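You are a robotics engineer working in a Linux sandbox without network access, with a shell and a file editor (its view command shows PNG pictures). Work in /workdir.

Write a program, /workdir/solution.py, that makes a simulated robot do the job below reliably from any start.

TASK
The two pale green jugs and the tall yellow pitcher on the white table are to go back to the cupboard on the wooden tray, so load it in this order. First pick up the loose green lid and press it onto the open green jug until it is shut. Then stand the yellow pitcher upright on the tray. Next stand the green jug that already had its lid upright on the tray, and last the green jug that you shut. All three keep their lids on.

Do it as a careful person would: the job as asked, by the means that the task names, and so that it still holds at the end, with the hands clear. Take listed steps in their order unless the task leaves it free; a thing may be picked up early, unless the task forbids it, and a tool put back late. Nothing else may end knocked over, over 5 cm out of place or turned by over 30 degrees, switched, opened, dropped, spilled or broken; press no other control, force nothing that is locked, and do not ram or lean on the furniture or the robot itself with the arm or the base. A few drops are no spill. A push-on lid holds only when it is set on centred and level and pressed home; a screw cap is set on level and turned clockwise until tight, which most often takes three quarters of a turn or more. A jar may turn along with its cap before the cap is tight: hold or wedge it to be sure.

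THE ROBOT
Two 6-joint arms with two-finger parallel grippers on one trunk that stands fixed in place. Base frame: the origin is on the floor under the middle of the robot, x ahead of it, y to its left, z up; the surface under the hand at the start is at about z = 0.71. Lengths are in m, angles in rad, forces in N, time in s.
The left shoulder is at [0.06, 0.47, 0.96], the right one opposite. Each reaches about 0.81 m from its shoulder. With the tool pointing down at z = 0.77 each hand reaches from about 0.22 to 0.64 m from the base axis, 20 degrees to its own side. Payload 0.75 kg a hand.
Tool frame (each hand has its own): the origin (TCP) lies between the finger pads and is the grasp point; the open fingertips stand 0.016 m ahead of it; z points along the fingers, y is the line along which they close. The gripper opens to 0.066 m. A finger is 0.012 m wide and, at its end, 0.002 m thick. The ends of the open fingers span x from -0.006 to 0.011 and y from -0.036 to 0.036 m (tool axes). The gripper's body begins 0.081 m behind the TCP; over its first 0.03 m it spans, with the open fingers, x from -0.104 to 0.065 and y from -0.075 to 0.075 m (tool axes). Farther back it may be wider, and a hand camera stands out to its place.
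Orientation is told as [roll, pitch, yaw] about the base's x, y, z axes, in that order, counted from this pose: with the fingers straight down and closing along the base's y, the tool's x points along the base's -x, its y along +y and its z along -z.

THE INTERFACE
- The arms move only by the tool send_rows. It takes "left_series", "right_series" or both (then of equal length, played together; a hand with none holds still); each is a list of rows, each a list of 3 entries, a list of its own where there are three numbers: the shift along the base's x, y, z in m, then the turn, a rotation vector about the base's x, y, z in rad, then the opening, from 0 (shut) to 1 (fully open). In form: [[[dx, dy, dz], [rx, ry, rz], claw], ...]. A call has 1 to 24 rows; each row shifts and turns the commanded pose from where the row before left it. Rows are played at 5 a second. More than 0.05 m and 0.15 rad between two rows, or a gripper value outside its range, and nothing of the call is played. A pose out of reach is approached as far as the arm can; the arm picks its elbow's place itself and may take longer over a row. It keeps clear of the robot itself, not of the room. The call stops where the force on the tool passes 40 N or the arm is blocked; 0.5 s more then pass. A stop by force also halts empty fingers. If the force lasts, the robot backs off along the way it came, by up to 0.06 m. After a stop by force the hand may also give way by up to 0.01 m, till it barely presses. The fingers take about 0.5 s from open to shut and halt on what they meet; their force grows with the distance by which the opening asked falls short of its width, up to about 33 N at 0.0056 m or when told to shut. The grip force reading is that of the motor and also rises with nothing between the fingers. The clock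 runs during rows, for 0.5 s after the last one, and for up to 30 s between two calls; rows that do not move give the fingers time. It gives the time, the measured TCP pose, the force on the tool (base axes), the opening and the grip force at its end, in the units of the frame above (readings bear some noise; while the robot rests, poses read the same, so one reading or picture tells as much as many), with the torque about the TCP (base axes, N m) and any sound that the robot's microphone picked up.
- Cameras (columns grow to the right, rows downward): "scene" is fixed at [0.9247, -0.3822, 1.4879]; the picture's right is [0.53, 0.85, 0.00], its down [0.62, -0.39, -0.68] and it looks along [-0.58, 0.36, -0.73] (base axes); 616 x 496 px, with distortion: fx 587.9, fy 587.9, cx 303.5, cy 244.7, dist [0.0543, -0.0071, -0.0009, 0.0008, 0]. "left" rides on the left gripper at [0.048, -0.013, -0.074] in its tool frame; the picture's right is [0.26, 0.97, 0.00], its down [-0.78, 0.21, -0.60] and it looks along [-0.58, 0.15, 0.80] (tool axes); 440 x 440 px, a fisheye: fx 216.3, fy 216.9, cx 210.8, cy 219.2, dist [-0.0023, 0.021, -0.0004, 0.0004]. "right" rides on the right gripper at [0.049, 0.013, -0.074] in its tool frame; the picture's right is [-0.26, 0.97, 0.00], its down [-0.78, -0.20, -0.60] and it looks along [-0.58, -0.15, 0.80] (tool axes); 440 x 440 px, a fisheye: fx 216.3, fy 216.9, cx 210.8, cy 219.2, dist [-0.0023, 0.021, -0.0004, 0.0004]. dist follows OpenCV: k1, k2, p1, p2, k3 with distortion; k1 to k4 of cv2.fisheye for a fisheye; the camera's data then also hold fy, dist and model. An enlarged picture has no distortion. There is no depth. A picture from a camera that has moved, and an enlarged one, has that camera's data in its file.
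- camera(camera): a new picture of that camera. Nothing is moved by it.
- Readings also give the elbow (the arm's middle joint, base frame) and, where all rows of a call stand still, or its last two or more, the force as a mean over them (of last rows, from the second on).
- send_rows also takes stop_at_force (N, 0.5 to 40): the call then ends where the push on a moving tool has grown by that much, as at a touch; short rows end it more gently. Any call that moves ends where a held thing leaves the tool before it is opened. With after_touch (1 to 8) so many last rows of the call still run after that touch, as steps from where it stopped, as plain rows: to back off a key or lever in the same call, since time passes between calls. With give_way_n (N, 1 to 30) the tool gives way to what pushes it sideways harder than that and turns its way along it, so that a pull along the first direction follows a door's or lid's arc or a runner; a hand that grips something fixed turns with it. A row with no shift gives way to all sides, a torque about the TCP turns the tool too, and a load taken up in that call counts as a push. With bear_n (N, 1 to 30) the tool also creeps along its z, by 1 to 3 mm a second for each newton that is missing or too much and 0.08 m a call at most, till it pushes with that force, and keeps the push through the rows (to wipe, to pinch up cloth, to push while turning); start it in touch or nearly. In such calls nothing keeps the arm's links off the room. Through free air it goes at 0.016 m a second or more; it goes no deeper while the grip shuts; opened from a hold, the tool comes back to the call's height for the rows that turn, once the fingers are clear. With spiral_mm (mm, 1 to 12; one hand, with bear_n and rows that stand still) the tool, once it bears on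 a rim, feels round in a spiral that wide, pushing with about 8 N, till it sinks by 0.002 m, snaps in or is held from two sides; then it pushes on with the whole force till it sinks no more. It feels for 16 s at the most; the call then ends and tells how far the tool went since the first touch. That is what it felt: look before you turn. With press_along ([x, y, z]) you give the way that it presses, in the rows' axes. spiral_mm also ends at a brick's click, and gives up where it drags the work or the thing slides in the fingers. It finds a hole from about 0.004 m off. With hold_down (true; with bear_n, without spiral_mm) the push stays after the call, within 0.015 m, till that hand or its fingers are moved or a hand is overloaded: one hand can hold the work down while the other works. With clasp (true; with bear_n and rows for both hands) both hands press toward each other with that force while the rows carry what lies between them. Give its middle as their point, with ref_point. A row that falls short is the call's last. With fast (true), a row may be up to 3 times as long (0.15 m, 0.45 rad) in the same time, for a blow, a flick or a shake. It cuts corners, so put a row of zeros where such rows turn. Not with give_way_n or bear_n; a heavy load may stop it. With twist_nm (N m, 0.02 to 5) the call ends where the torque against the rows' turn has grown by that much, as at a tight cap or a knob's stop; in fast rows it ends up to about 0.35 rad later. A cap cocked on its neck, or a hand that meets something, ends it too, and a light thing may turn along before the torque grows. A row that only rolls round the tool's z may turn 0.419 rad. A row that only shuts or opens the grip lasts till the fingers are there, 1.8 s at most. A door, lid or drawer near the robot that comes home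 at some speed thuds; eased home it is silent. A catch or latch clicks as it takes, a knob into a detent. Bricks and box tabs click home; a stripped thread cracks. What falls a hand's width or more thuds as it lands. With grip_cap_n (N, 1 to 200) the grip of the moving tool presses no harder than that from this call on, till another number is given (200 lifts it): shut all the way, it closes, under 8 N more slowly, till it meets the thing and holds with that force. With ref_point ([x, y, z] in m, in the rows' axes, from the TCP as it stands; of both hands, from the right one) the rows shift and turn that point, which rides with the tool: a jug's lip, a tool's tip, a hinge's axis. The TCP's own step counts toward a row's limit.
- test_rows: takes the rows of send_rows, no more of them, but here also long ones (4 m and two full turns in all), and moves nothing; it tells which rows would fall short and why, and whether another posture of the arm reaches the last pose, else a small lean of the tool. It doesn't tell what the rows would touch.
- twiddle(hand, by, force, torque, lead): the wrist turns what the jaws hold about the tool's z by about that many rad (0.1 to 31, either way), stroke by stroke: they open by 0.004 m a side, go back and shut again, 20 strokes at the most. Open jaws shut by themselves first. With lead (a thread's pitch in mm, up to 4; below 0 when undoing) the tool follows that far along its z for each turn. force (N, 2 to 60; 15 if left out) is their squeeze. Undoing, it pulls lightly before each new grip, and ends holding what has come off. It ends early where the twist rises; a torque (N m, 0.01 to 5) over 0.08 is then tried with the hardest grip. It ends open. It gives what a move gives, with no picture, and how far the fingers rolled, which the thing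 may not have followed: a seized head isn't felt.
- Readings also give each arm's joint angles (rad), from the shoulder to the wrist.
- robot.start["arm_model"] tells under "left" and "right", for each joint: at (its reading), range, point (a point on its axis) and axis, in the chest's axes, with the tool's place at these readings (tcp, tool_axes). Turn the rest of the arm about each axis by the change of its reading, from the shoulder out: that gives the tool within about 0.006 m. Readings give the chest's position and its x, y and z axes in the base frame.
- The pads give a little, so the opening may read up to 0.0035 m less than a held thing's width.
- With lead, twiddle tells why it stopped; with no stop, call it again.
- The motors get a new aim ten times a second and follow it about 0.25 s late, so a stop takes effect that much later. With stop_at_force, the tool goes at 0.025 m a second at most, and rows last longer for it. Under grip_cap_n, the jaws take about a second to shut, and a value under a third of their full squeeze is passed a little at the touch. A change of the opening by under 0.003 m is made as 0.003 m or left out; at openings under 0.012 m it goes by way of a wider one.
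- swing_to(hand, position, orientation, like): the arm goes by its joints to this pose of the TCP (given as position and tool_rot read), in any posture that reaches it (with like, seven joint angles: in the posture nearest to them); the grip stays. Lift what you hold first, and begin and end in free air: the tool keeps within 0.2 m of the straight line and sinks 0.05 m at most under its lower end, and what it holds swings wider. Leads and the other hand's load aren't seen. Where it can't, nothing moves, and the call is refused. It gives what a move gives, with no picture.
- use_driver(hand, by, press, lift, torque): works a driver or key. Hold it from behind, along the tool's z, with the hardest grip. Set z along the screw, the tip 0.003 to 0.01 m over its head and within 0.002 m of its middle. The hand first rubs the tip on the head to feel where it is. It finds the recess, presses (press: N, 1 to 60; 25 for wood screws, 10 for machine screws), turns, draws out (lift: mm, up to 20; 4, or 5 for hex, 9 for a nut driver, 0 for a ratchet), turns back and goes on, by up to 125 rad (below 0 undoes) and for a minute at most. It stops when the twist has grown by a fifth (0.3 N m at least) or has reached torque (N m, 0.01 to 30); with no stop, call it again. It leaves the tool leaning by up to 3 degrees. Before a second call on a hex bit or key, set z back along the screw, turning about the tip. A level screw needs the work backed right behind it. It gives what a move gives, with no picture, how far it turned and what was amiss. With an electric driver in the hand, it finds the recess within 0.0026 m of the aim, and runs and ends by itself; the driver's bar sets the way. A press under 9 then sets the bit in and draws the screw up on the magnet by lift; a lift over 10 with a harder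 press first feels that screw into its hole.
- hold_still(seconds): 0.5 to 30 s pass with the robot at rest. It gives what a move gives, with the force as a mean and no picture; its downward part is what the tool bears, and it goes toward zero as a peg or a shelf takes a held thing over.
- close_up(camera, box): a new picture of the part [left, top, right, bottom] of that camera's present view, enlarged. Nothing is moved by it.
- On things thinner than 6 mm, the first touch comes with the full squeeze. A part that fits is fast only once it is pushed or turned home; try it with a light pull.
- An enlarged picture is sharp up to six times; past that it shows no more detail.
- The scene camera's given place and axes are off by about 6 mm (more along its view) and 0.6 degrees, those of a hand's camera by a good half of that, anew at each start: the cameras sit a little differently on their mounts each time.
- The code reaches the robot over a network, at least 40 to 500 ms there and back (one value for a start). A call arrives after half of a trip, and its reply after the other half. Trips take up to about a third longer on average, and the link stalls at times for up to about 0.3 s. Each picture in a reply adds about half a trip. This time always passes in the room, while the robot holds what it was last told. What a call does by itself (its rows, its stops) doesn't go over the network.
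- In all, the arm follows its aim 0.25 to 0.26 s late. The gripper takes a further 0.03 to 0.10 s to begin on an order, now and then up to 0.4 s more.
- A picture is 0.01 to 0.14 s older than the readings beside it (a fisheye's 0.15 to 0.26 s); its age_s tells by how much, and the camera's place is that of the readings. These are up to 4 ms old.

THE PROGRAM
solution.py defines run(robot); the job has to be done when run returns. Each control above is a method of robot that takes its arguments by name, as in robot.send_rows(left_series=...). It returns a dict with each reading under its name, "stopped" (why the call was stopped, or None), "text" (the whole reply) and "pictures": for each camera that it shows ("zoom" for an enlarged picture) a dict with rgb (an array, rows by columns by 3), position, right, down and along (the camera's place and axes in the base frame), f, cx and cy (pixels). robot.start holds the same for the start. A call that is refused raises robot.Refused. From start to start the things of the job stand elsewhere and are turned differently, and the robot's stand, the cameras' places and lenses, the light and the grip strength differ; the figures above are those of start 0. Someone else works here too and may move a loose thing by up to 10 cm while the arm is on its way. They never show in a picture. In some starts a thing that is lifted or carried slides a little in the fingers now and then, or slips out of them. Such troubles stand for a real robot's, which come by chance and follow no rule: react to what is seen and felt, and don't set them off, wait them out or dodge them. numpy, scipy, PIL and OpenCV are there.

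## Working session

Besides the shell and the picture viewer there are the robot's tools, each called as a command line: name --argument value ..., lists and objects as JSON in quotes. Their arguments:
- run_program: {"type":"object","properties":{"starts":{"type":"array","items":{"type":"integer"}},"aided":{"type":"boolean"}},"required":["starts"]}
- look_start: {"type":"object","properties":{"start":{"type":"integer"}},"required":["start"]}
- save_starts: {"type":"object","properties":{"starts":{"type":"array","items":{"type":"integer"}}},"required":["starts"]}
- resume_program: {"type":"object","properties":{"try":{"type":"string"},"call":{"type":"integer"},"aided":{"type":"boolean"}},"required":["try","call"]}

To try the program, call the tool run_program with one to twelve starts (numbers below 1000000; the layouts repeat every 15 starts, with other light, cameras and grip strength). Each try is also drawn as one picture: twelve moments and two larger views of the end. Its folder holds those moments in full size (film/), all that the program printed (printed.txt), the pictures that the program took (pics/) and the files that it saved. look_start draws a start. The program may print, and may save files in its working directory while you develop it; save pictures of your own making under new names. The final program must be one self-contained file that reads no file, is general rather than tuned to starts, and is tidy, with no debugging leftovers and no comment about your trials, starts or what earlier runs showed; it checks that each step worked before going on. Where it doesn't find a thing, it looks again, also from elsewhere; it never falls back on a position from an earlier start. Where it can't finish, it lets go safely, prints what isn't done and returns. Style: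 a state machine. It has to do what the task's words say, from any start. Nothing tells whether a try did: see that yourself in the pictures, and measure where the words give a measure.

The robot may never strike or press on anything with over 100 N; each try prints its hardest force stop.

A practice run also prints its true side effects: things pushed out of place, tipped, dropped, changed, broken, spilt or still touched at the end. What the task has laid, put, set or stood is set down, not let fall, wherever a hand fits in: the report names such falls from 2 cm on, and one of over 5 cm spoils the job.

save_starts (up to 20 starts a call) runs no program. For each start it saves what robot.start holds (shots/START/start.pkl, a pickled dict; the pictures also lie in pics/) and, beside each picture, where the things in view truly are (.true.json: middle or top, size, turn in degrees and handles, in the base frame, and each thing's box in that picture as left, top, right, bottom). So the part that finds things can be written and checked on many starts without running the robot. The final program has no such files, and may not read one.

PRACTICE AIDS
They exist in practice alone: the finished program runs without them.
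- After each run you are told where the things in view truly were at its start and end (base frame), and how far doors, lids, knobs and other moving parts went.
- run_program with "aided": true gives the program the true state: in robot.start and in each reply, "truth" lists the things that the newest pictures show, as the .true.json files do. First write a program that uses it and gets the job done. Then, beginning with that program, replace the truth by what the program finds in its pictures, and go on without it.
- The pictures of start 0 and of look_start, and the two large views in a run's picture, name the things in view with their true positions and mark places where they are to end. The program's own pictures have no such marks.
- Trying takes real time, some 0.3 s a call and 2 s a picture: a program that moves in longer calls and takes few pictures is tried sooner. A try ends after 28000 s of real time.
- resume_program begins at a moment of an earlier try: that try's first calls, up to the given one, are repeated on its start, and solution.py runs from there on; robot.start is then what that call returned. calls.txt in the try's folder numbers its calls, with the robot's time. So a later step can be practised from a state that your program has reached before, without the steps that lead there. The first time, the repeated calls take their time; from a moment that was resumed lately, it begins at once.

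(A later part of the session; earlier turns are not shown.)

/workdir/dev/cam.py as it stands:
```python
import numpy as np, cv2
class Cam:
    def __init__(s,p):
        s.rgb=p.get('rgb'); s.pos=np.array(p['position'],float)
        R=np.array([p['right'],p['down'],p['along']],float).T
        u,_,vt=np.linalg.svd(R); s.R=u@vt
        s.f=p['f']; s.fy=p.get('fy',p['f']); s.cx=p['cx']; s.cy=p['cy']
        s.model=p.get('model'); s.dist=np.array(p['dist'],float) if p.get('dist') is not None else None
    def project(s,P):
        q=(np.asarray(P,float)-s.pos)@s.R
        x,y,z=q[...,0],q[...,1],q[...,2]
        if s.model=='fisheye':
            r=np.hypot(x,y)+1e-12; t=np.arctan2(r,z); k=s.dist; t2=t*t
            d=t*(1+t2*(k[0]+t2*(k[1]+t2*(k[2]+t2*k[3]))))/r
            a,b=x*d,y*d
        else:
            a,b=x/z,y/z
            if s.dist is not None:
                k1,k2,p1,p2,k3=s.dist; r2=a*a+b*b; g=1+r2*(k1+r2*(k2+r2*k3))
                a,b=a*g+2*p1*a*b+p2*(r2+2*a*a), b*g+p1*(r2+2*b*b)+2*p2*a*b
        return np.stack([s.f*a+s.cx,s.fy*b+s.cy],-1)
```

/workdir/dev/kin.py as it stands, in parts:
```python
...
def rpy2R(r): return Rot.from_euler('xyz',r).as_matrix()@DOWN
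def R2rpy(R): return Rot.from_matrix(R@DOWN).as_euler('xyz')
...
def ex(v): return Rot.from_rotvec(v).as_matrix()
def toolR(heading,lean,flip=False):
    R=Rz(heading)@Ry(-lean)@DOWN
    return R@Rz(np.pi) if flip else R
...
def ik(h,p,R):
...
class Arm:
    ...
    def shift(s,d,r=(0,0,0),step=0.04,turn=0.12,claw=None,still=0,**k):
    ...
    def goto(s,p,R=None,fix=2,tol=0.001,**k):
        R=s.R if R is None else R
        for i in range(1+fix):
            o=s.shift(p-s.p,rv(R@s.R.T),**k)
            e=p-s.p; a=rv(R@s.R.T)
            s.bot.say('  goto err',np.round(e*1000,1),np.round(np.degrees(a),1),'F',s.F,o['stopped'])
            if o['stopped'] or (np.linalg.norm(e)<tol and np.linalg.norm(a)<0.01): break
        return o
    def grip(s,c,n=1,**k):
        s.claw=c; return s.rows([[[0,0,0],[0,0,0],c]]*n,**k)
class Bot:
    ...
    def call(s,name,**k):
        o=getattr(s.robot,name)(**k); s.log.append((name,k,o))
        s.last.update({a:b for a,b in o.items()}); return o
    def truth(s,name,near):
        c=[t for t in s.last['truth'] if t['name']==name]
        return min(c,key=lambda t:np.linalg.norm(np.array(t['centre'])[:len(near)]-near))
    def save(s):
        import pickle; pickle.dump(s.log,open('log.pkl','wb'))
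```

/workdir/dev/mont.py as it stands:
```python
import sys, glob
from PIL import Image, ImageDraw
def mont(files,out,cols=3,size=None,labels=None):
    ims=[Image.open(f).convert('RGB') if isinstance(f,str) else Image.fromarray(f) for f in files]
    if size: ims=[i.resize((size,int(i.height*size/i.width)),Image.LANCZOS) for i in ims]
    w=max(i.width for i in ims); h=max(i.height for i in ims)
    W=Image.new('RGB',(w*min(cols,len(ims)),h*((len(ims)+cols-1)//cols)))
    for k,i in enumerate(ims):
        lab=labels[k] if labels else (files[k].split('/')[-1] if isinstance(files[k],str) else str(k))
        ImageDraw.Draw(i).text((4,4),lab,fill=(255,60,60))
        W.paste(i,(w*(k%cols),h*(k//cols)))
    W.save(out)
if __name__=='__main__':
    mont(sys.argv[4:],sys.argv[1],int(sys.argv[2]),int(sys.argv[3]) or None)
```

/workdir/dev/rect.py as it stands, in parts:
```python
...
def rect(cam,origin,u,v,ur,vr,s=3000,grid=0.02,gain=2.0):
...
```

View /workdir/tmp/a.png

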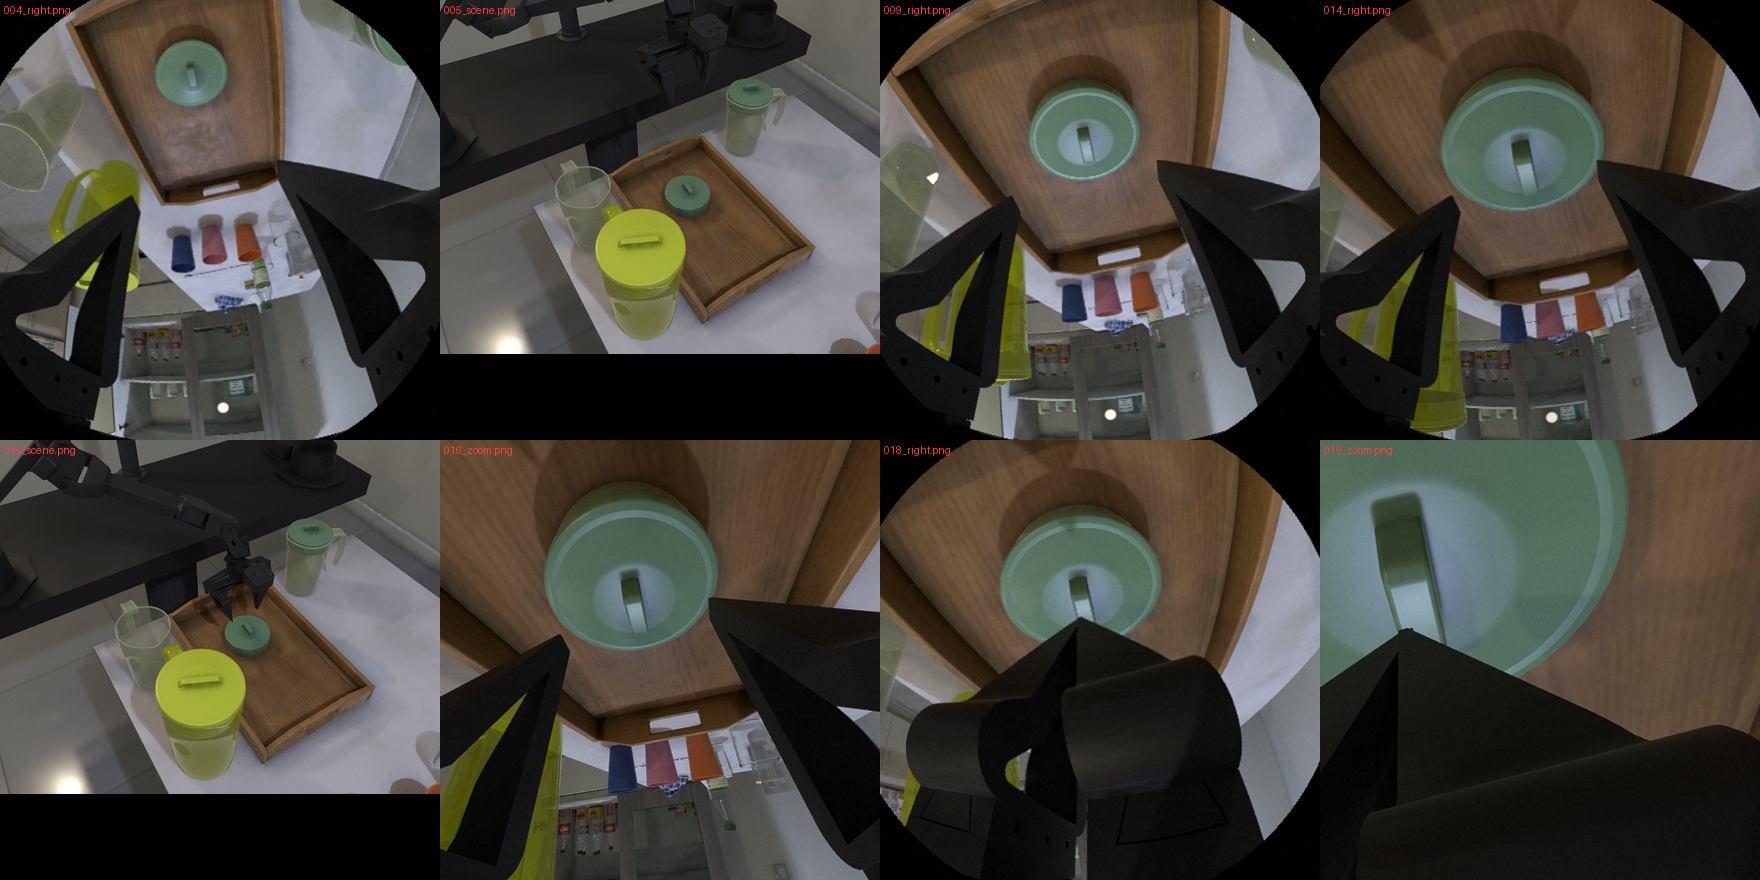

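```bash
cd /workdir; cat > dev/probe3.py <<'EOF'
def run(robot):
    b=Bot(robot)
    try: main(b)
    finally: b.save()
def look(b,p,h,cam='scene'):
    c=Cam(b.robot.start['pictures']['scene']); u=c.project(p); h=h*c.f/np.linalg.norm(p-c.pos)
    return b.call('close_up',camera='scene',box=[int(max(0,u[0]-h)),int(max(0,u[1]-h)),int(min(616,u[0]+h)),int(min(496,u[1]+h))])
def st(b,a,tag,o=None):
    t=b.truth('jug lid',a.p); j=b.truth('jug',b.jug[:2])
    print(tag,'p',a.p,'rpy',np.round(np.degrees(R2rpy(a.R)),1),'F',a.F,'w',a.w,'| lid',t['centre'],t['yaw'],t['tilt'],'jug',j['centre'],j['yaw'],j['tilt'],o['stopped'] if o else '', [(k,v) for k,v in (o or {}).items() if not k.startswith(('left','right','chest','time','text','truth','pictures','stopped'))])
def main(b):
    a=b.right; b.verbose=False
    lid=np.array([t for t in b.last['truth'] if t['name']=='jug lid' and t['centre'][2]<0.8][0]['handles'][0])
    j=b.truth('jug',[0.38,-0.235]); y=np.radians(j['yaw']-90); b.jug=jug=np.array(j['centre'])-0.0195*np.array([np.cos(y),np.sin(y),0])
    b.left.goto(np.array([0.3,0.35,1.1]),fix=0)
    R=toolR(0,np.radians(15))
    a.goto(lid+[-0.02,0,0.22],R,fix=0,claw=0.6)
    a.goto(lid+[0,0,0.04],R)
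    a.goto(lid+[0,0,0.012],R); look(b,lid,0.08); b.call('camera',camera='right'); st(b,a,'pre')
    o=a.grip(0.0,2); look(b,lid,0.08); b.call('camera',camera='right'); st(b,a,'shut',o)
    a.shift([0,0,0.06],step=0.02); look(b,a.p,0.08); b.call('camera',camera='right'); st(b,a,'lift')
    a.shift([0,0,0.13]); b.call('camera',camera='scene'); st(b,a,'lift2')
    for i in range(4):
        t=b.truth('jug lid',a.p); d=np.array([jug[0],jug[1],0.883+0.026+0.015])-t['centre']
        a.shift(d); look(b,jug+[0,0,0.1],0.1); st(b,a,'over')
    b.call('camera',camera='right')
    for i in range(9):
        o=a.shift([0,0,-0.008]); look(b,jug+[0,0,0.1],0.1); st(b,a,'down',o)
    b.call('camera',camera='right')
    o=a.grip(0.6); look(b,jug+[0,0,0.1],0.1); st(b,a,'open',o)
    a.shift([0,0,0.1]); look(b,jug+[0,0,0.1],0.1); st(b,a,'up',o)
EOF
cat dev/cam.py dev/kin.py dev/probe3.py > solution.py
```

```text
(no output)
```

run_program --starts '[0]' --aided true

```text
start 0: the program ran to its end; ended at 29 s after 50 calls; force stops 0; side effects: none; picture: runs/005_start0/film.png
truly, at the start (base frame, m): jug middle [0.38, -0.235, 0.797], turned -90.0 degrees; pitcher middle [0.589, -0.225, 0.826], turned -90.0 degrees; tray top [0.49, -0.005, 0.719], turned 0.0 degrees; jug middle [0.35, 0.243, 0.797], turned 164.0 degrees; jug lid middle [0.344, 0.224, 0.882], turned 164.0 degrees; jug lid middle [0.43, -0.005, 0.745], turned -90.0 degrees; pitcher lid middle [0.61, -0.225, 0.938], turned -90.0 degrees; wooden tray middle [0.49, -0.005, 0.741], turned 0.0 degrees
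truly, at the end (base frame, m): jug middle [0.39, -0.23, 0.797], turned -92.0 degrees; pitcher middle [0.589, -0.225, 0.826], turned -90.0 degrees; tray top [0.49, -0.005, 0.719], turned 0.0 degrees; jug middle [0.35, 0.243, 0.797], turned 164.0 degrees; jug lid middle [0.409, -0.231, 0.882], turned -87.0 degrees; pitcher lid middle [0.61, -0.225, 0.938], turned -90.0 degrees; jug lid middle [0.344, 0.224, 0.882], turned 164.0 degrees; wooden tray middle [0.49, -0.005, 0.741], turned 0.0 degrees
1, -0.003, 0.917] -85.0 1 jug [0.38, -0.235, 0.797] -90.0 0  []
over p [ 0.3972 -0.2332  0.9648] rpy [ -1.1 -13.7   0.4] F [11.5 10.8 -0.6] w 0.0091 | lid [0.398, -0.232, 0.935] -86.0 1 jug [0.38, -0.235, 0.797] -90.0 0  []
over p [ 0.398  -0.2372  0.9576] rpy [ -0.7 -14.    0.3] F [9.5 9.8 0.9] w 0.0091 | lid [0.399, -0.235, 0.928] -86.0 1 jug [0.38, -0.235, 0.797] -90.0 0  []
over p [ 0.3998 -0.237   0.9575] rpy [ -0.3 -14.4   0.2] F [6.7 7.3 3. ] w 0.0091 | lid [0.401, -0.235, 0.928] -86.0 2 jug [0.38, -0.235, 0.797] -90.0 0  []
over p [ 0.3988 -0.2377  0.9536] rpy [ -0.3 -14.4   0.3] F [5.5 5.6 3.5] w 0.0091 | lid [0.4, -0.236, 0.924] -86.0 2 jug [0.38, -0.235, 0.797] -90.0 0  []
down p [ 0.3991 -0.2379  0.9491] rpy [  0.1 -14.8   0.2] F [3.3 1.3 4.4] w 0.0091 | lid [0.4, -0.236, 0.92] -86.0 2 jug [0.38, -0.235, 0.797] -90.0 0 None []
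down p [ 0.3993 -0.2375  0.9444] rpy [  0.3 -15.1   0.2] F [0.5 0.6 6.4] w 0.0091 | lid [0.401, -0.235, 0.915] -86.0 2 jug [0.38, -0.235, 0.797] -90.0 0 None []
down p [ 0.3988 -0.238   0.9355] rpy [  0.4 -15.1   0.2] F [0.4 0.9 6.2] w 0.0091 | lid [0.401, -0.236, 0.906] -86.0 2 jug [0.38, -0.235, 0.797] -90.0 0 None []
down p [ 0.3996 -0.238   0.9276] rpy [  0.4 -15.1   0.1] F [0.3 1.8 7.4] w 0.0091 | lid [0.401, -0.236, 0.898] -86.0 2 jug [0.381, -0.235, 0.797] -90.0 0 None []
down p [ 0.3998 -0.2378  0.9191] rpy [  0.4 -15.1   0.1] F [0.6 0.6 6.2] w 0.0091 | lid [0.402, -0.236, 0.889] -86.0 2 jug [0.381, -0.235, 0.797] -90.0 0 None []
down p [ 0.4002 -0.2381  0.9139] rpy [  0.6 -15.4   0.1] F [ 1.9  2.1 13.2] w 0.0091 | lid [0.402, -0.236, 0.885] -86.0 2 jug [0.382, -0.235, 0.797] -91.0 0 None []
down p [ 0.4012 -0.2371  0.9118] rpy [  1.  -16.1  -0.1] F [ 0.   0.2 19. ] w 0.0095 | lid [0.403, -0.235, 0.882] -86.0 1 jug [0.383, -0.235, 0.797] -91.0 0 None [('heard', 'snap')]
down p [ 0.4043 -0.2353  0.9118] rpy [  1.6 -17.1  -0.1] F [-0.2  1.  29.2] w 0.0095 | lid [0.406, -0.234, 0.883] -86.0 1 jug [0.385, -0.234, 0.797] -91.0 1 None []
down p [ 0.4066 -0.2337  0.9114] rpy [  2.2 -18.   -0.2] F [-0.3  1.2 36.7] w 0.0099 | lid [0.408, -0.232, 0.883] -86.0 0 jug [0.388, -0.232, 0.797] -91.0 1 None []
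open p [ 0.4063 -0.2272  0.9135] rpy [  3.3 -18.7   0.1] F [-5.   2.8 29.9] w 0.0388 | lid [0.409, -0.239, 0.883] -85.0 2 jug [0.388, -0.236, 0.798] -90.0 2 None []
up p [ 0.3974 -0.2385  0.9673] rpy [ -1.1 -13.3   0.5] F [ 0.4  2.1 -7.3] w 0.0395 | lid [0.409, -0.231, 0.882] -87.0 0 jug [0.39, -0.23, 0.797] -92.0 0 None []
```

```bash
cd /workdir; head -5 runs/005_start0/printed.txt | cut -c1-300; ls runs/005_start0/pics/*.png | xargs -n1 basename | tr '\n' ' '; cd runs/005_start0/pics; python3 ../../../dev/mont.py ../../../tmp/a.png 4 440 $(ls *.png | sed -n '4p;5p;6p;7p;9p;14p;15p;25p')
```

```text
pre p [ 0.4297 -0.0068  0.7733] rpy [ -0.5 -15.    0.2] F [-11.4 -17.5   4. ] w 0.0399 | lid [0.43, -0.005, 0.745] -90.0 0 jug [0.38, -0.235, 0.797] -90.0 0  []
shut p [ 0.4298 -0.0059  0.7742] rpy [ -0.4 -15.1   0.1] F [-13.5 -20.9   3.8] w 0.0091 | lid [0.431, -0.005, 0.745] -86.0 1 jug [0.38, -0.235, 0.797] -90.0 0 None []
lift p [ 0.4259 -0.01    0.8054] rpy [ -2.5 -13.5   0.7] F [ 0.7  2.1 -8.5] w 0.0091 | lid [0.425, -0.01, 0.777] -86.0 2 jug [0.38, -0.235, 0.797] -90.0 0  []
lift2 p [ 0.4311 -0.0021  0.9463] rpy [ -1.4 -14.3   0.5] F [-4.6 -6.5 -6.4] w 0.0091 | lid [0.431, -0.003, 0.917] -85.0 1 jug [0.38, -0.235, 0.797] -90.0 0  []
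over p [ 0.3972 -0.2332  0.9648] rpy [ -1.1 -13.7   0.4] F [11.5 10.8 -0.6] w 0.0091 | lid [0.398, -0.232, 0.935] -86.0 1 jug [0.38, -0.235, 0.797] -90.0 0  []
000_left.png 000_right.png 000_scene.png 010_zoom.png 011_right.png 014_zoom.png 015_right.png 017_zoom.png 018_right.png 020_scene.png 022_zoom.png 024_zoom.png 026_zoom.png 028_zoom.png 029_right.png 032_zoom.png 034_zoom.png 036_zoom.png 038_zoom.png 040_zoom.png 042_zoom.png 045_zoom.png 047_zoom.png 049_zoom.png 050_right.png 052_zoom.png 054_zoom.png 
```

View /workdir/tmp/a.png

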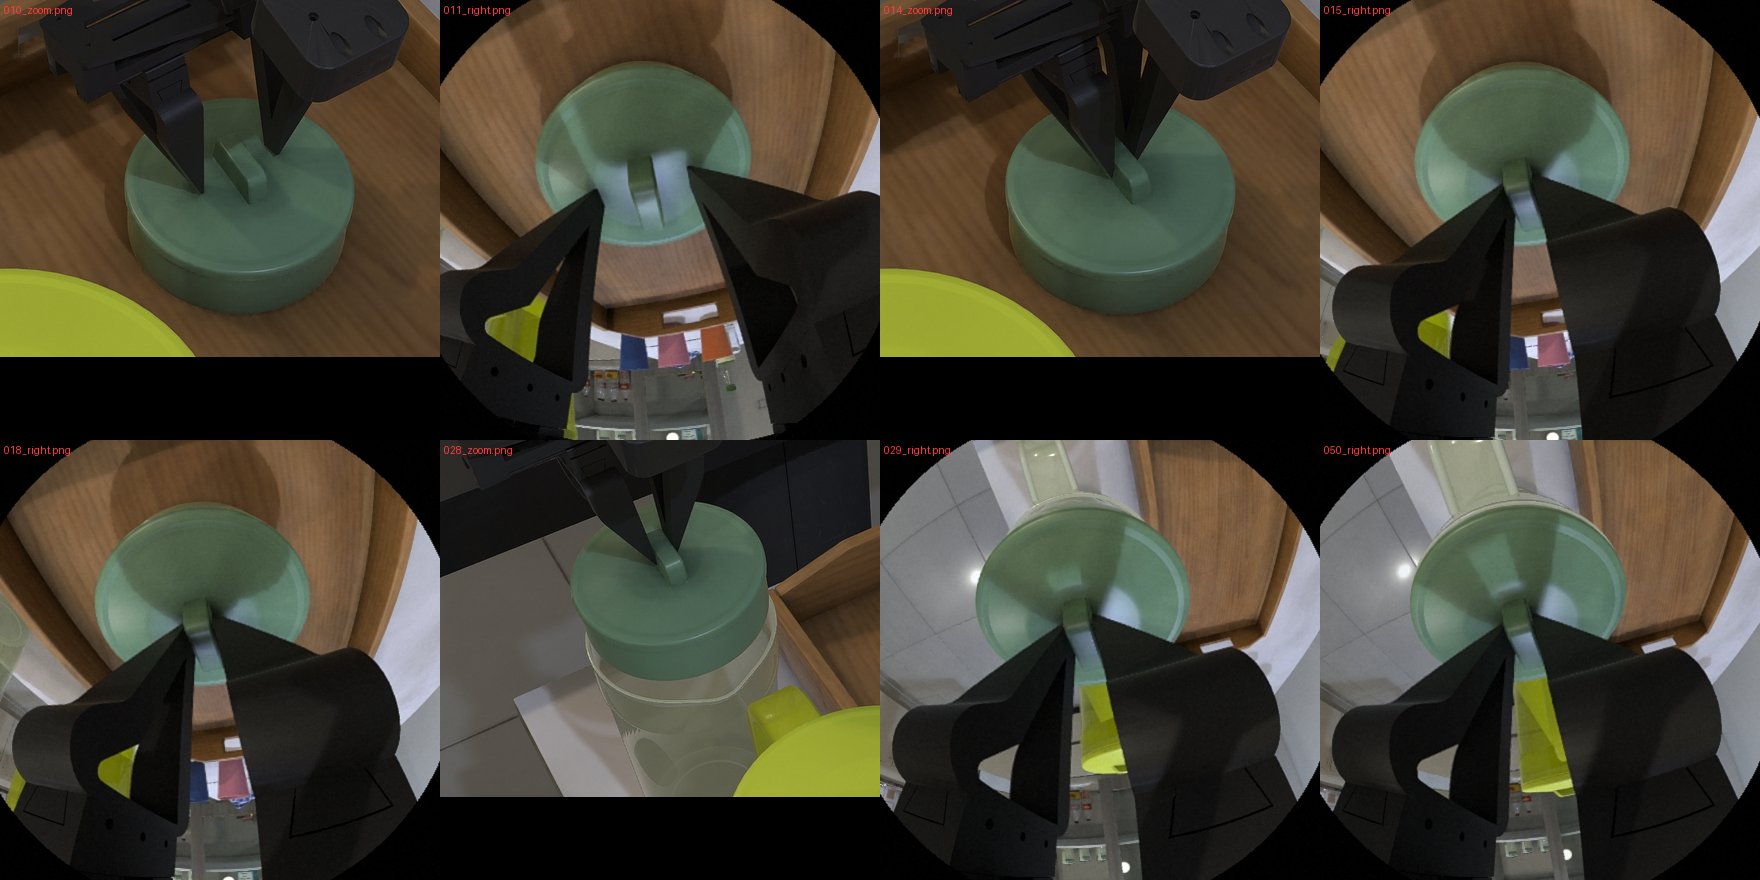

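```bash
cd /workdir; cat > dev/probe4.py <<'EOF'
def run(robot):
    b=Bot(robot)
    try: main(b)
    finally: b.save()
def look(b,p,h,cam='scene'):
    c=Cam(b.robot.start['pictures']['scene']); u=c.project(p); h=h*c.f/np.linalg.norm(p-c.pos)
    return b.call('close_up',camera='scene',box=[int(max(0,u[0]-h)),int(max(0,u[1]-h)),int(min(616,u[0]+h)),int(min(496,u[1]+h))])
def st(b,a,tag,name,o=None):
    b.call('camera',camera=a.h)
    look(b,a.p,0.17)
    t=b.truth(name,a.p); l=b.truth(name+' lid',a.p)
    print(tag,'p',np.round(a.p,3),np.round(np.degrees(R2rpy(a.R)),1),'w',a.w,b.last[a.h+'_finger_force'],'|',t['centre'],t['yaw'],t['tilt'],'lid',l['centre'],l['tilt'],o['stopped'] if o else '', (o or {}).get('heard',''))
def main(b):
    b.verbose=False
    a=b.right
    t=b.truth('pitcher',[0.6,-0.2]); y=np.radians(t['yaw']-90); h=np.array([np.cos(y),np.sin(y),0]); c=np.array(t['centre'])-0.021*h; c[2]=0.71
    for lean,r,z in((30,0.103,0.205),(45,0.092,0.208)):
        t=b.truth('pitcher',[0.6,-0.2]); y=np.radians(t['yaw']-90); h=np.array([np.cos(y),np.sin(y),0]); c=np.array(t['centre'])-0.021*h; c[2]=0.71
        R=toolR(y+np.pi,np.radians(lean)); g=c+h*r+[0,0,z]
        a.goto(g-R[:,2]*0.08+[0,0,0.02],R,fix=1,claw=0.9); st(b,a,'pre','pitcher')
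        a.goto(g,R); o=a.grip(0,2); st(b,a,'shut','pitcher',o)
        o=a.shift([0,0,0.08],step=0.02); st(b,a,'lift','pitcher',o)
        o=b.call('hold_still',seconds=5); st(b,a,'held','pitcher',o)
        a.goto(g,R,step=0.02); o=a.grip(0.9,2); st(b,a,'open','pitcher',o)
        a.shift(-R[:,2]*0.08+[0,0,0.04])
    a=b.left
    t=b.truth('jug',[0.35,0.24]); y=np.radians(t['yaw']-90); h=np.array([np.cos(y),np.sin(y),0]); c=np.array(t['centre'])-0.0195*h; c[2]=0.71
    R=toolR(y+np.pi,np.radians(0)); g=c+[0,0,0.200]
    a.goto(g+[0,0,0.1],R,fix=1,claw=0.7); a.goto(g+[0,0,0.02],R);a.goto(g,R); o=a.grip(0,2); st(b,a,'shut','jug',o)
    o=a.shift([0,0,0.025],step=0.01); st(b,a,'lift','jug',o)
    o=b.call('hold_still',seconds=5); st(b,a,'held','jug',o)
    a.goto(g,R,step=0.01); o=a.grip(0.9,2); a.shift([0,0,0.06]); st(b,a,'open','jug',o)
    R=toolR(y+np.pi,np.radians(20)); g=c+h*0.085+[0,0,0.152]
    a.goto(g+[0,0,0.1],R,fix=1); a.goto(g,R); o=a.grip(0,2); st(b,a,'shut','jug',o)
    o=a.shift([0,0,0.08],step=0.02); st(b,a,'lift','jug',o)
    o=b.call('hold_still',seconds=5); st(b,a,'held','jug',o)
    a.goto(g,R,step=0.02); o=a.grip(0.9,2); st(b,a,'open','jug',o)
    a.shift(-R[:,2]*0.08+[0,0,0.04])
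EOF
cat dev/cam.py dev/kin.py dev/probe4.py > solution.py
```

```text
(no output)
```

run_program --starts '[0]' --aided true

```text
start 0: the program ran to its end; ended at 81 s after 89 calls; force stops 1, the hardest at 40 N; side effects: jug tipped; pitcher tipped; picture: runs/006_start0/film.png
truly, at the start (base frame, m): jug middle [0.38, -0.235, 0.797], turned -90.0 degrees; pitcher middle [0.589, -0.225, 0.826], turned -90.0 degrees; tray top [0.49, -0.005, 0.719], turned 0.0 degrees; jug middle [0.35, 0.243, 0.797], turned 164.0 degrees; jug lid middle [0.344, 0.224, 0.882], turned 164.0 degrees; jug lid middle [0.43, -0.005, 0.745], turned -90.0 degrees; pitcher lid middle [0.61, -0.225, 0.938], turned -90.0 degrees; wooden tray middle [0.49, -0.005, 0.741], turned 0.0 degrees
truly, at the end (base frame, m): jug middle [0.379, -0.235, 0.797], turned -91.0 degrees; pitcher middle [0.561, -0.868, 0.053], turned 111.0 degrees; tray top [0.49, -0.009, 0.719], turned 1.0 degrees; jug middle [0.292, 0.261, 0.75], turned -166.0 degrees; jug lid middle [0.243, 0.332, 0.764], turned -166.0 degrees; jug lid middle [0.43, -0.009, 0.745], turned -89.0 degrees; wooden tray middle [0.49, -0.009, 0.741], turned 1.0 degrees
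  0.2] w 0.0589 0.1 | [0.589, -0.225, 0.826] -90.0 0 lid [0.61, -0.225, 0.938] 0  
shut p [ 0.506 -0.226  0.911] [ -0.2 -29.4   0.2] w 0.0251 32.8 | [0.589, -0.226, 0.826] -89.0 0 lid [0.61, -0.226, 0.938] 0 None 
lift p [ 0.506 -0.226  0.968] [ -1.9 -27.5   1. ] w 0.0262 33.1 | [0.557, -0.227, 0.843] -89.0 20 lid [0.615, -0.226, 0.94] 20 None 
held p [ 0.506 -0.226  0.971] [ -1.7 -27.5   0.8] w 0.0258 33.0 | [0.556, -0.226, 0.844] -89.0 21 lid [0.615, -0.226, 0.941] 21 None 
open p [ 0.505 -0.224  0.91 ] [ -0.3 -29.5  -0.1] w 0.0589 0.1 | [0.632, -0.221, 0.827] -91.0 2 lid [0.649, -0.222, 0.939] 2 None 
pre p [ 0.51  -0.218  0.996] [  0.3 -45.5  -1.1] w 0.0589 0.1 | [0.637, -0.221, 0.826] -91.0 0 lid [0.658, -0.221, 0.938] 0  
shut p [ 0.567 -0.221  0.912] [ -0.3 -44.3  -0.7] w 0.0217 32.7 | [0.638, -0.225, 0.827] -90.0 1 lid [0.659, -0.226, 0.938] 1 None 
lift p [ 0.568 -0.219  0.975] [ -1.4 -43.    0.1] w 0.0217 32.4 | [0.55, -0.219, 0.868] -91.0 46 lid [0.644, -0.223, 0.93] 46 None 
held p [ 0.569 -0.219  0.978] [ -1.1 -43.3  -0.3] w 0.0217 32.7 | [0.551, -0.219, 0.871] -91.0 46 lid [0.645, -0.223, 0.934] 46 None 
open p [ 0.566 -0.218  0.904] [ -0.6 -43.9  -0.5] w 0.0414 0.0 | [0.598, -0.309, 0.776] -73.0 86 lid [0.711, -0.308, 0.78] 86 stopped in row 1 (right hand): the force on the tool passed its limit at 40 N (the readings are from after the stop); the commanded pose is now the measured one thud
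shut p [0.345 0.225 0.909] [ 1.000e-01  1.000e-01 -1.059e+02] w 0.0091 33.2 | [0.344, 0.242, 0.797] 178.0 1 lid [0.344, 0.223, 0.883] 1 None 
lift p [0.34  0.228 0.916] [  -2.3    1.2 -105.9] w 0.0091 33.3 | [0.336, 0.249, 0.804] 177.0 3 lid [0.338, 0.227, 0.89] 3 None 
held p [0.341 0.227 0.918] [  -2.     1.  -105.7] w 0.0091 32.7 | [0.337, 0.247, 0.806] 177.0 3 lid [0.339, 0.227, 0.892] 3 None 
open p [0.344 0.225 0.963] [-3.000e-01 -1.000e-01 -1.065e+02] w 0.0593 0.1 | [0.342, 0.24, 0.797] 177.0 0 lid [0.341, 0.221, 0.882] 0 None 
shut p [0.367 0.306 0.86 ] [ 1.000e-01 -1.980e+01 -1.057e+02] w 0.0 25.4 | [0.284, 0.258, 0.752] -168.0 87 lid [0.233, 0.329, 0.763] 87 None 
lift p [0.364 0.306 0.928] [  -2.   -19.8 -105.1] w 0.0 24.9 | [0.292, 0.261, 0.75] -166.0 86 lid [0.243, 0.332, 0.764] 86 None 
held p [0.365 0.306 0.93 ] [  -1.8  -19.8 -105.2] w 0.0 25.5 | [0.292, 0.261, 0.75] -166.0 86 lid [0.243, 0.332, 0.764] 86 None 
open p [0.366 0.307 0.859] [  -0.9  -20.  -105.7] w 0.0589 0.1 | [0.292, 0.261, 0.75] -166.0 86 lid [0.243, 0.332, 0.764] 86 None
```

```bash
cd /workdir; cd runs/006_start0/pics; python3 ../../../dev/mont.py ../../../tmp/a.png 4 440 $(ls *.png | sed -n '4p;5p;6p;7p;8p;9p;16p;17p;26p;27p;32p;33p')
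```

```text
(no output)
```

View /workdir/tmp/a.png

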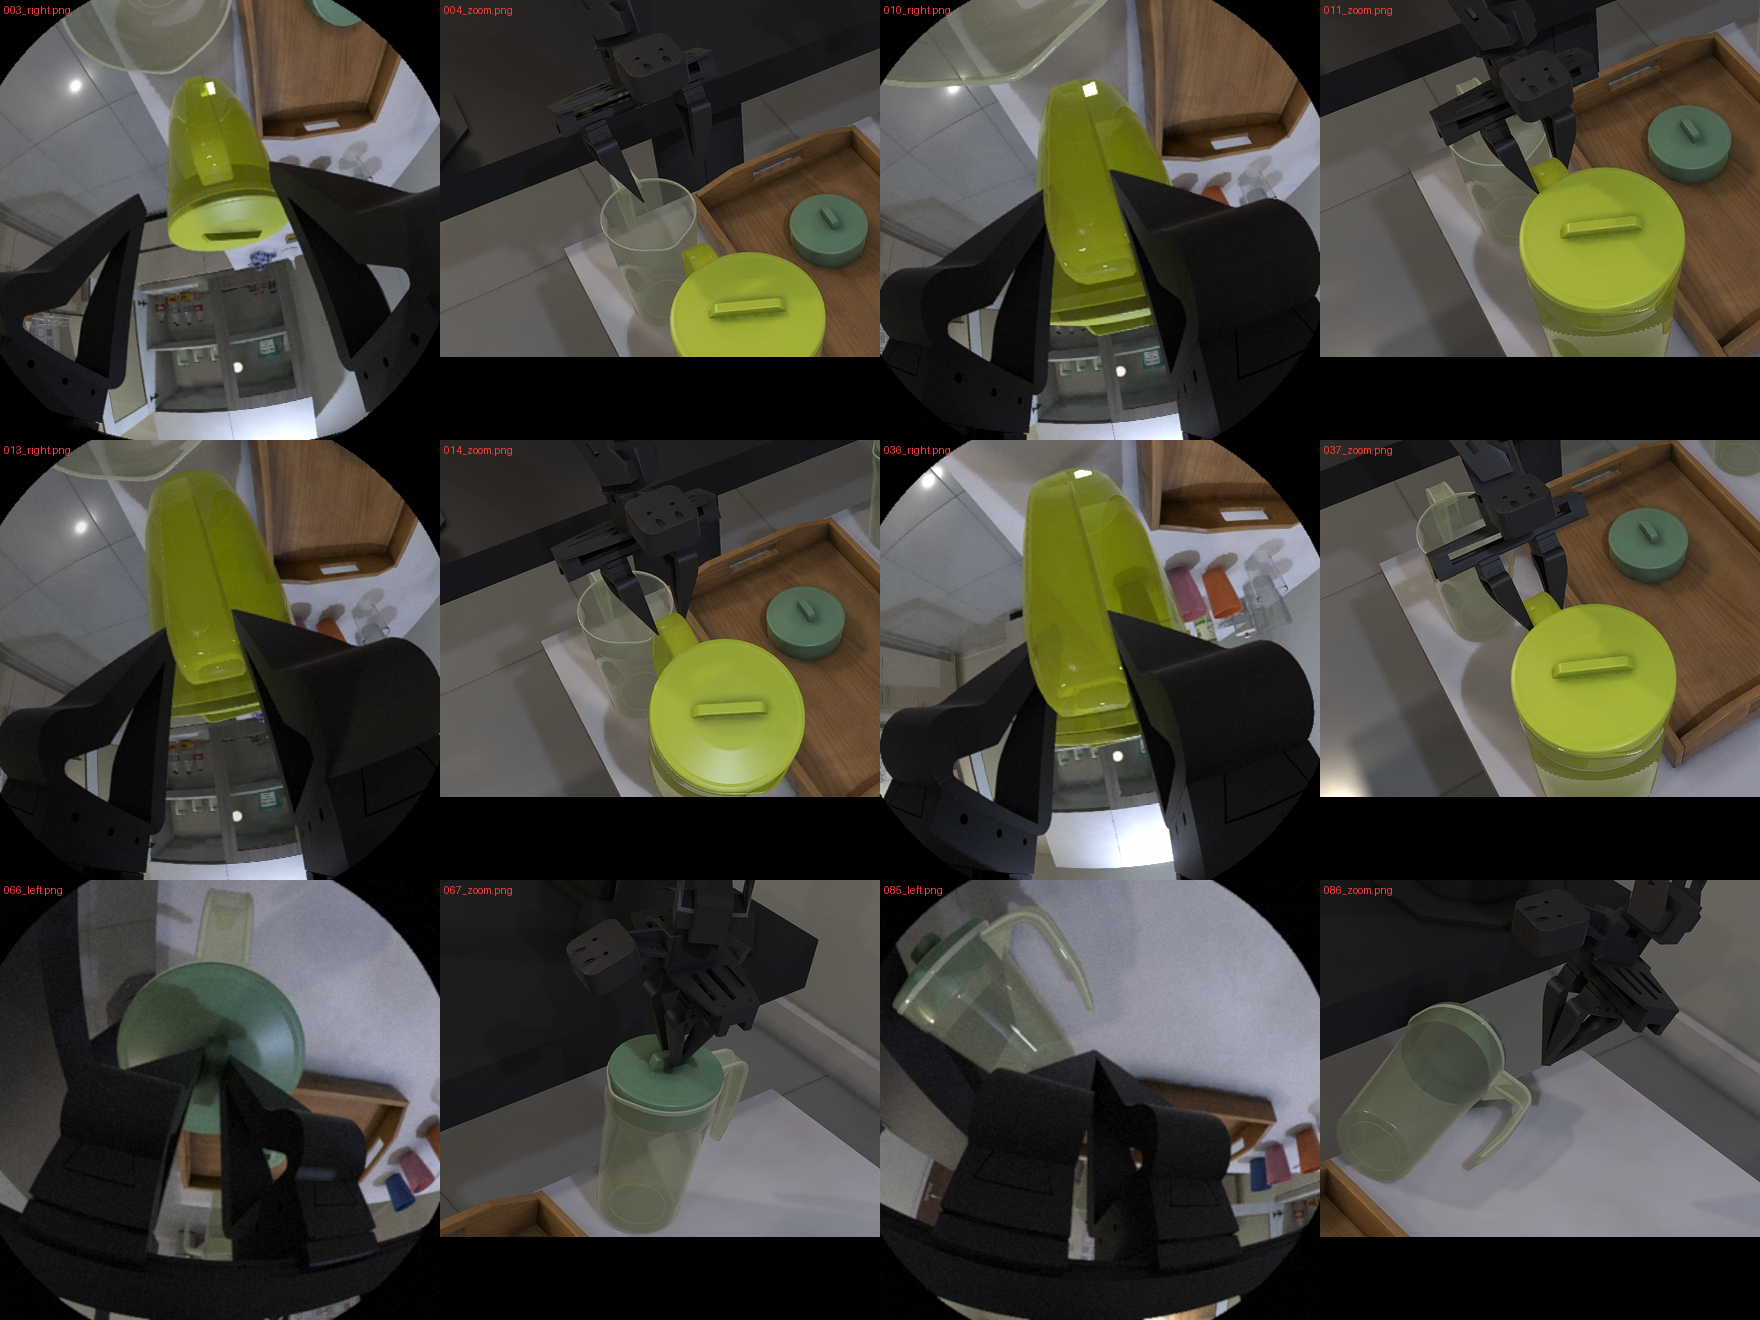

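```bash
cd /workdir; cat > dev/an1.py <<'EOF'
import sys,pickle; sys.path.insert(0,'dev')
from kin import *
np.set_printoptions(linewidth=200,suppress=True,precision=3)
def series(run,h):
    log=pickle.load(open(f'runs/{run}/log.pkl','rb'))
    s=log[0][2]; p=np.array(s[h+'_position']); R=rpy2R(s[h+'_tool_rot']); qp=np.delete(s[h+'_joint angles'],2); qcp=qp
    for name,k,o in log[1:]:
        if name=='send_rows' and h+'_series' in k:
            for d,r,c in k[h+'_series']: p=p+d; R=ex(r)@R
            pm=np.array(o[h+'_position']); Rm=rpy2R(o[h+'_tool_rot'])
            if o['stopped']: p,R=pm,Rm
            q0=np.delete(o[h+'_joint angles'],2)
            q=min(ik(h,pm,Rm) or [q0],key=lambda x:np.abs(x-q0).sum())
            S=ik(h,p,R)
            if not S: continue
            qc=min(S,key=lambda x:np.abs(x-q).sum())
            yield q,qc,qc-qcp,q-qp,o
            qp=q;qcp=qc
if __name__=='__main__':
    for q,qc,dc,dq,o in series(sys.argv[1],sys.argv[2]):
        print(np.round(q,2),'dcmd',np.round(dc*1000).astype(int),'err',np.round((qc-q)*1000).astype(int))
EOF
python3 dev/an1.py 005_start0 right; python3 dev/an1.py 006_start0 left
```

```text
[ 1.    0.78  0.64 -0.21  1.58  0.98] dcmd [ 127  698 -790 -218  -61  108] err [  4  21 -36  -5  16   3]
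[ 0.98  0.93  0.94 -0.24  1.13  1.06] dcmd [ -25  157  310  -24 -460   86] err [ -4  21 -27  -3   9   3]
[ 0.97  0.94  0.94 -0.25  1.12  1.06] dcmd [-8  7 -3  1 -2 -2] err [ -5  17 -30   4  15  -1]
[ 0.97  0.94  0.95 -0.24  1.12  1.07] dcmd [-2 -3 -3  8  5 -4] err [ -4  16 -37   3  22  -8]
[ 0.97  0.98  0.95 -0.24  1.07  1.08] dcmd [  1  42   4  -7 -46   7] err [ -3  25 -38   2  21  -9]
[ 0.97  0.99  0.95 -0.25  1.07  1.07] dcmd [ 1 10 -2 -2 -1 -1] err [ -2  22 -42   5  25  -9]
[ 0.97  0.99  0.95 -0.25  1.07  1.07] dcmd [ 1 -3 -4  4  4  0] err [ -2  19 -46  11  25 -10]
[ 0.97  0.99  0.95 -0.25  1.07  1.08] dcmd [0 0 0 0 0 0] err [ -3  19 -41  11  23 -11]
[ 0.97  0.95  0.91 -0.23  1.19  1.04] dcmd [  0 -86 -39  13 122 -32] err [ -3 -29 -42   7  28 -10]
[ 0.97  0.92  0.5  -0.22  1.6   0.95] dcmd [   0   -1 -434   14  425  -96] err [ -4  -1 -61   5  41  -9]
[ 0.69  0.11  1.78 -0.19  1.09  0.76] dcmd [-286 -828 1342   27 -559 -183] err [ -9 -14  -4   0  -5  -5]
[ 0.68  0.1   1.81 -0.19  1.05  0.76] dcmd [ -9   9  27  -2 -37  -2] err [-7 -2 -7 -3 -6 -3]
[ 0.68  0.1   1.81 -0.19  1.04  0.75] dcmd [ -1   6   7  -1 -12   2] err [-4  5 -3 -4 -6  1]
[ 0.68  0.1   1.83 -0.19  1.03  0.76] dcmd [  3   1  13  -2 -13   6] err [-2  5 -3 -5 -6  5]
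[ 0.68  0.1   1.84 -0.19  1.    0.76] dcmd [  0  10  16  -3 -25   6] err [ 0 14 -4 -7 -4  8]
[ 0.68  0.11  1.86 -0.19  0.98  0.77] dcmd [  0  10  15  -3 -25   6] err [-1 20 -1 -6 -7  7]
[ 0.68  0.11  1.88 -0.2   0.95  0.77] dcmd [  0  11  15  -4 -25   6] err [-1 23 -8 -7  0  7]
[ 0.68  0.13  1.89 -0.2   0.92  0.78] dcmd [  0  11  14  -4 -25   6] err [ 1 21 -6 -7 -1  8]
[ 0.68  0.14  1.9  -0.2   0.9   0.78] dcmd [  0  12  13  -4 -25   7] err [ 0 20 -6 -7  0  8]
[ 0.67  0.15  1.92 -0.21  0.87  0.79] dcmd [  0  13  13  -4 -25   7] err [ 2 28 -7 -7  1 11]
[ 0.68  0.15  1.92 -0.21  0.85  0.8 ] dcmd [  0  13  12  -5 -24   7] err [ 0 40 -5 -4 -2  5]
[ 0.68  0.15  1.93 -0.22  0.83  0.81] dcmd [  0  14  11  -5 -24   7] err [ 0 53  4 -1 -3  8]
[ 0.68  0.15  1.93 -0.23  0.8   0.81] dcmd [  0  14  10  -5 -24   8] err [-1 67  9  2 -5  7]
[ 0.69  0.14  1.93 -0.22  0.78  0.81] dcmd [0 0 0 0 0 0] err [-9 71  9 -5 15 10]
[ 0.68  0.1   1.78 -0.18  1.1   0.74] dcmd [   0 -136 -180   46  310  -79] err [ -2 -17 -21  -5  11   2]
[ 0.71  0.11  1.61  0.02  1.47 -1.14] dcmd [ -204  -281   457     4  -189 -2056] err [  6 -43  45 -16 -54   3]
[ 0.7   0.07  1.66  0.01  1.42 -1.15] dcmd [  7 -41  43 -19 -53   7] err [ 15 -42  44 -22 -54  13]
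[ 0.71  0.09  1.86 -0.    1.16 -1.13] dcmd [   8   73  186   -8 -258   15] err [ 13   7  32 -25 -57  16]
[ 0.72  0.14  1.85 -0.    1.16 -1.14] dcmd [ -3  49 -16   1   0  -5] err [  9   6  16 -21 -50  14]
[ 0.71  0.14  1.84 -0.    1.16 -1.14] dcmd [ -3  -2 -13   4   6  -1] err [  9   1  12 -20 -44  17]
[ 0.71  0.16  1.85 -0.    1.11 -1.14] dcmd [  0  24  30   0 -57   5] err [ 10   5  32 -20 -54  23]
[ 0.71  0.17  1.88 -0.    1.1  -1.14] dcmd [  1   3  20   0 -10   5] err [ 10   6  31 -19 -51  22]
[ 0.71  0.17  1.88 -0.    1.1  -1.14] dcmd [0 0 0 0 0 0] err [ 10   5  28 -18 -49  21]
[ 0.71  0.17  1.85 -0.    1.17 -1.13] dcmd [  0 -37 -42   1  79  -2] err [  9 -32  12 -17 -42  18]
[ 0.71  0.16  1.86  0.    1.11 -1.13] dcmd [  0   2  29   1 -70  -5] err [ 11 -29  35 -19 -57  13]
[ 0.71  0.16  1.88  0.    1.1  -1.14] dcmd [  1   1  16  -1 -11  -4] err [ 12 -26  32 -20 -52  20]
[ 0.71  0.16  1.88  0.    1.09 -1.15] dcmd [0 0 0 0 0 0] err [ 13 -26  29 -23 -50  24]
[ 0.71  0.1   1.77  0.    1.27 -1.15] dcmd [   0  -73 -119    2  192   -4] err [ 13 -36  16 -21 -35  22]
[ 0.3  -0.    1.92  0.38  1.22 -1.67] dcmd [-428  -97  166  400  -58 -555] err [  0 -32  37   6 -44  -9]
[ 0.28 -0.    1.94  0.38  1.22 -1.7 ] dcmd [ -3   8  18  -2  -5 -18] err [  7 -24  40  -1 -51  -6]
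[ 0.28  0.16  2.1   0.45  0.92 -1.85] dcmd [   7  189  158   77 -316 -156] err [ 16   8  35  11 -69  -9]
[ 0.29  0.18  2.1   0.45  0.91 -1.85] dcmd [  9  25  -4   1 -13   6] err [ 16   9  26   9 -62  -1]
[ 0.29  0.18  2.1   0.45  0.9  -1.84] dcmd [ 0  1 -8 -3  7  8] err [ 16   9  18   9 -54  -5]
[ 0.3   0.18  2.1   0.45  0.9  -1.84] dcmd [0 0 0 0 0 0] err [ 13   9  18   9 -48  -6]
[ 0.3   0.06  2.    0.38  1.14 -1.72] dcmd [   0 -156 -110  -74  244  131] err [ 12 -27  14  -2 -45   3]
[ 0.29  0.15  2.09  0.44  0.92 -1.84] dcmd [  -4  122  107   74 -235 -135] err [ 12   9  28  12 -62  -8]
[ 0.29  0.18  2.1   0.45  0.9  -1.85] dcmd [ -1  35   3   5 -10  -3] err [ 12  10  24   9 -52  -6]
[ 0.29  0.18  2.1   0.45  0.91 -1.85] dcmd [ 0  0 -2 -4 10  3] err [ 14   5  21   3 -51   1]
[ 0.29  0.19  2.1   0.45  0.92 -1.84] dcmd [0 0 0 0 0 0] err [ 13   2  24  11 -58  -7]
[ 0.21  0.02  1.92  0.36  1.29 -1.75] dcmd [ -81 -202 -182  -94  380  102] err [ 10 -34  14  -3 -45   7]
```

```bash
cd /workdir; cat > dev/data.py <<'EOF'
import pickle,json,numpy as np
def load(s):
    d=pickle.load(open(f'/workdir/shots/{s}/start.pkl','rb')); T={}
    for c in ['scene','left','right']:
        for t in json.load(open(f'/workdir/shots/{s}/pics/000_{c}.true.json'))['things']:
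            T[(t['name'],tuple(t.get('centre',t.get('top'))))]=t
    return d,poses(list(T.values()))
def poses(things):
    o={}; lids=[t for t in things if t['name']=='jug lid']
    for t in things:
        n=t['name']
        if n=='tray': continue
        y=np.radians(t['yaw']-90); h=np.array([np.cos(y),np.sin(y)]); c=np.array(t['centre'][:2])
        if n=='pitcher': o['pitcher']=np.r_[c-0.021*h,y]
        if n=='wooden tray': o['tray']=np.r_[c,np.radians(t['yaw'])]
        if n=='jug lid' and t['centre'][2]<0.8: o['lid']=np.r_[c,y]
        if n=='jug':
            c=c-0.0195*h
            shut=[l for l in lids if l['centre'][2]>0.85 and np.linalg.norm(l['centre'][:2]-c)<0.02]
            o['shut' if shut else 'open']=np.r_[c,y]
    return o
EOF
python3 - <<'EOF'
import sys; sys.path.insert(0,'dev')
import numpy as np
from data import *; from cam import Cam; from rect import rect; from mont import mont
ims=[]
for key,z in(('pitcher',0.96),('shut',0.906),('lid',0.768)):
  for s in (0,1,3,4,6,9,10,13):
    d,T=load(s); c=Cam(d['pictures']['scene']); x,y,a=T[key]
    ims.append(rect(c,[x,y,z],[np.cos(a),np.sin(a),0],[-np.sin(a),np.cos(a),0],(-.055,.055),(-.055,.055),s=2000,gain=1.5))
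mont(ims,'tmp/a.png',8)
EOF
```

```text
(no output)
```

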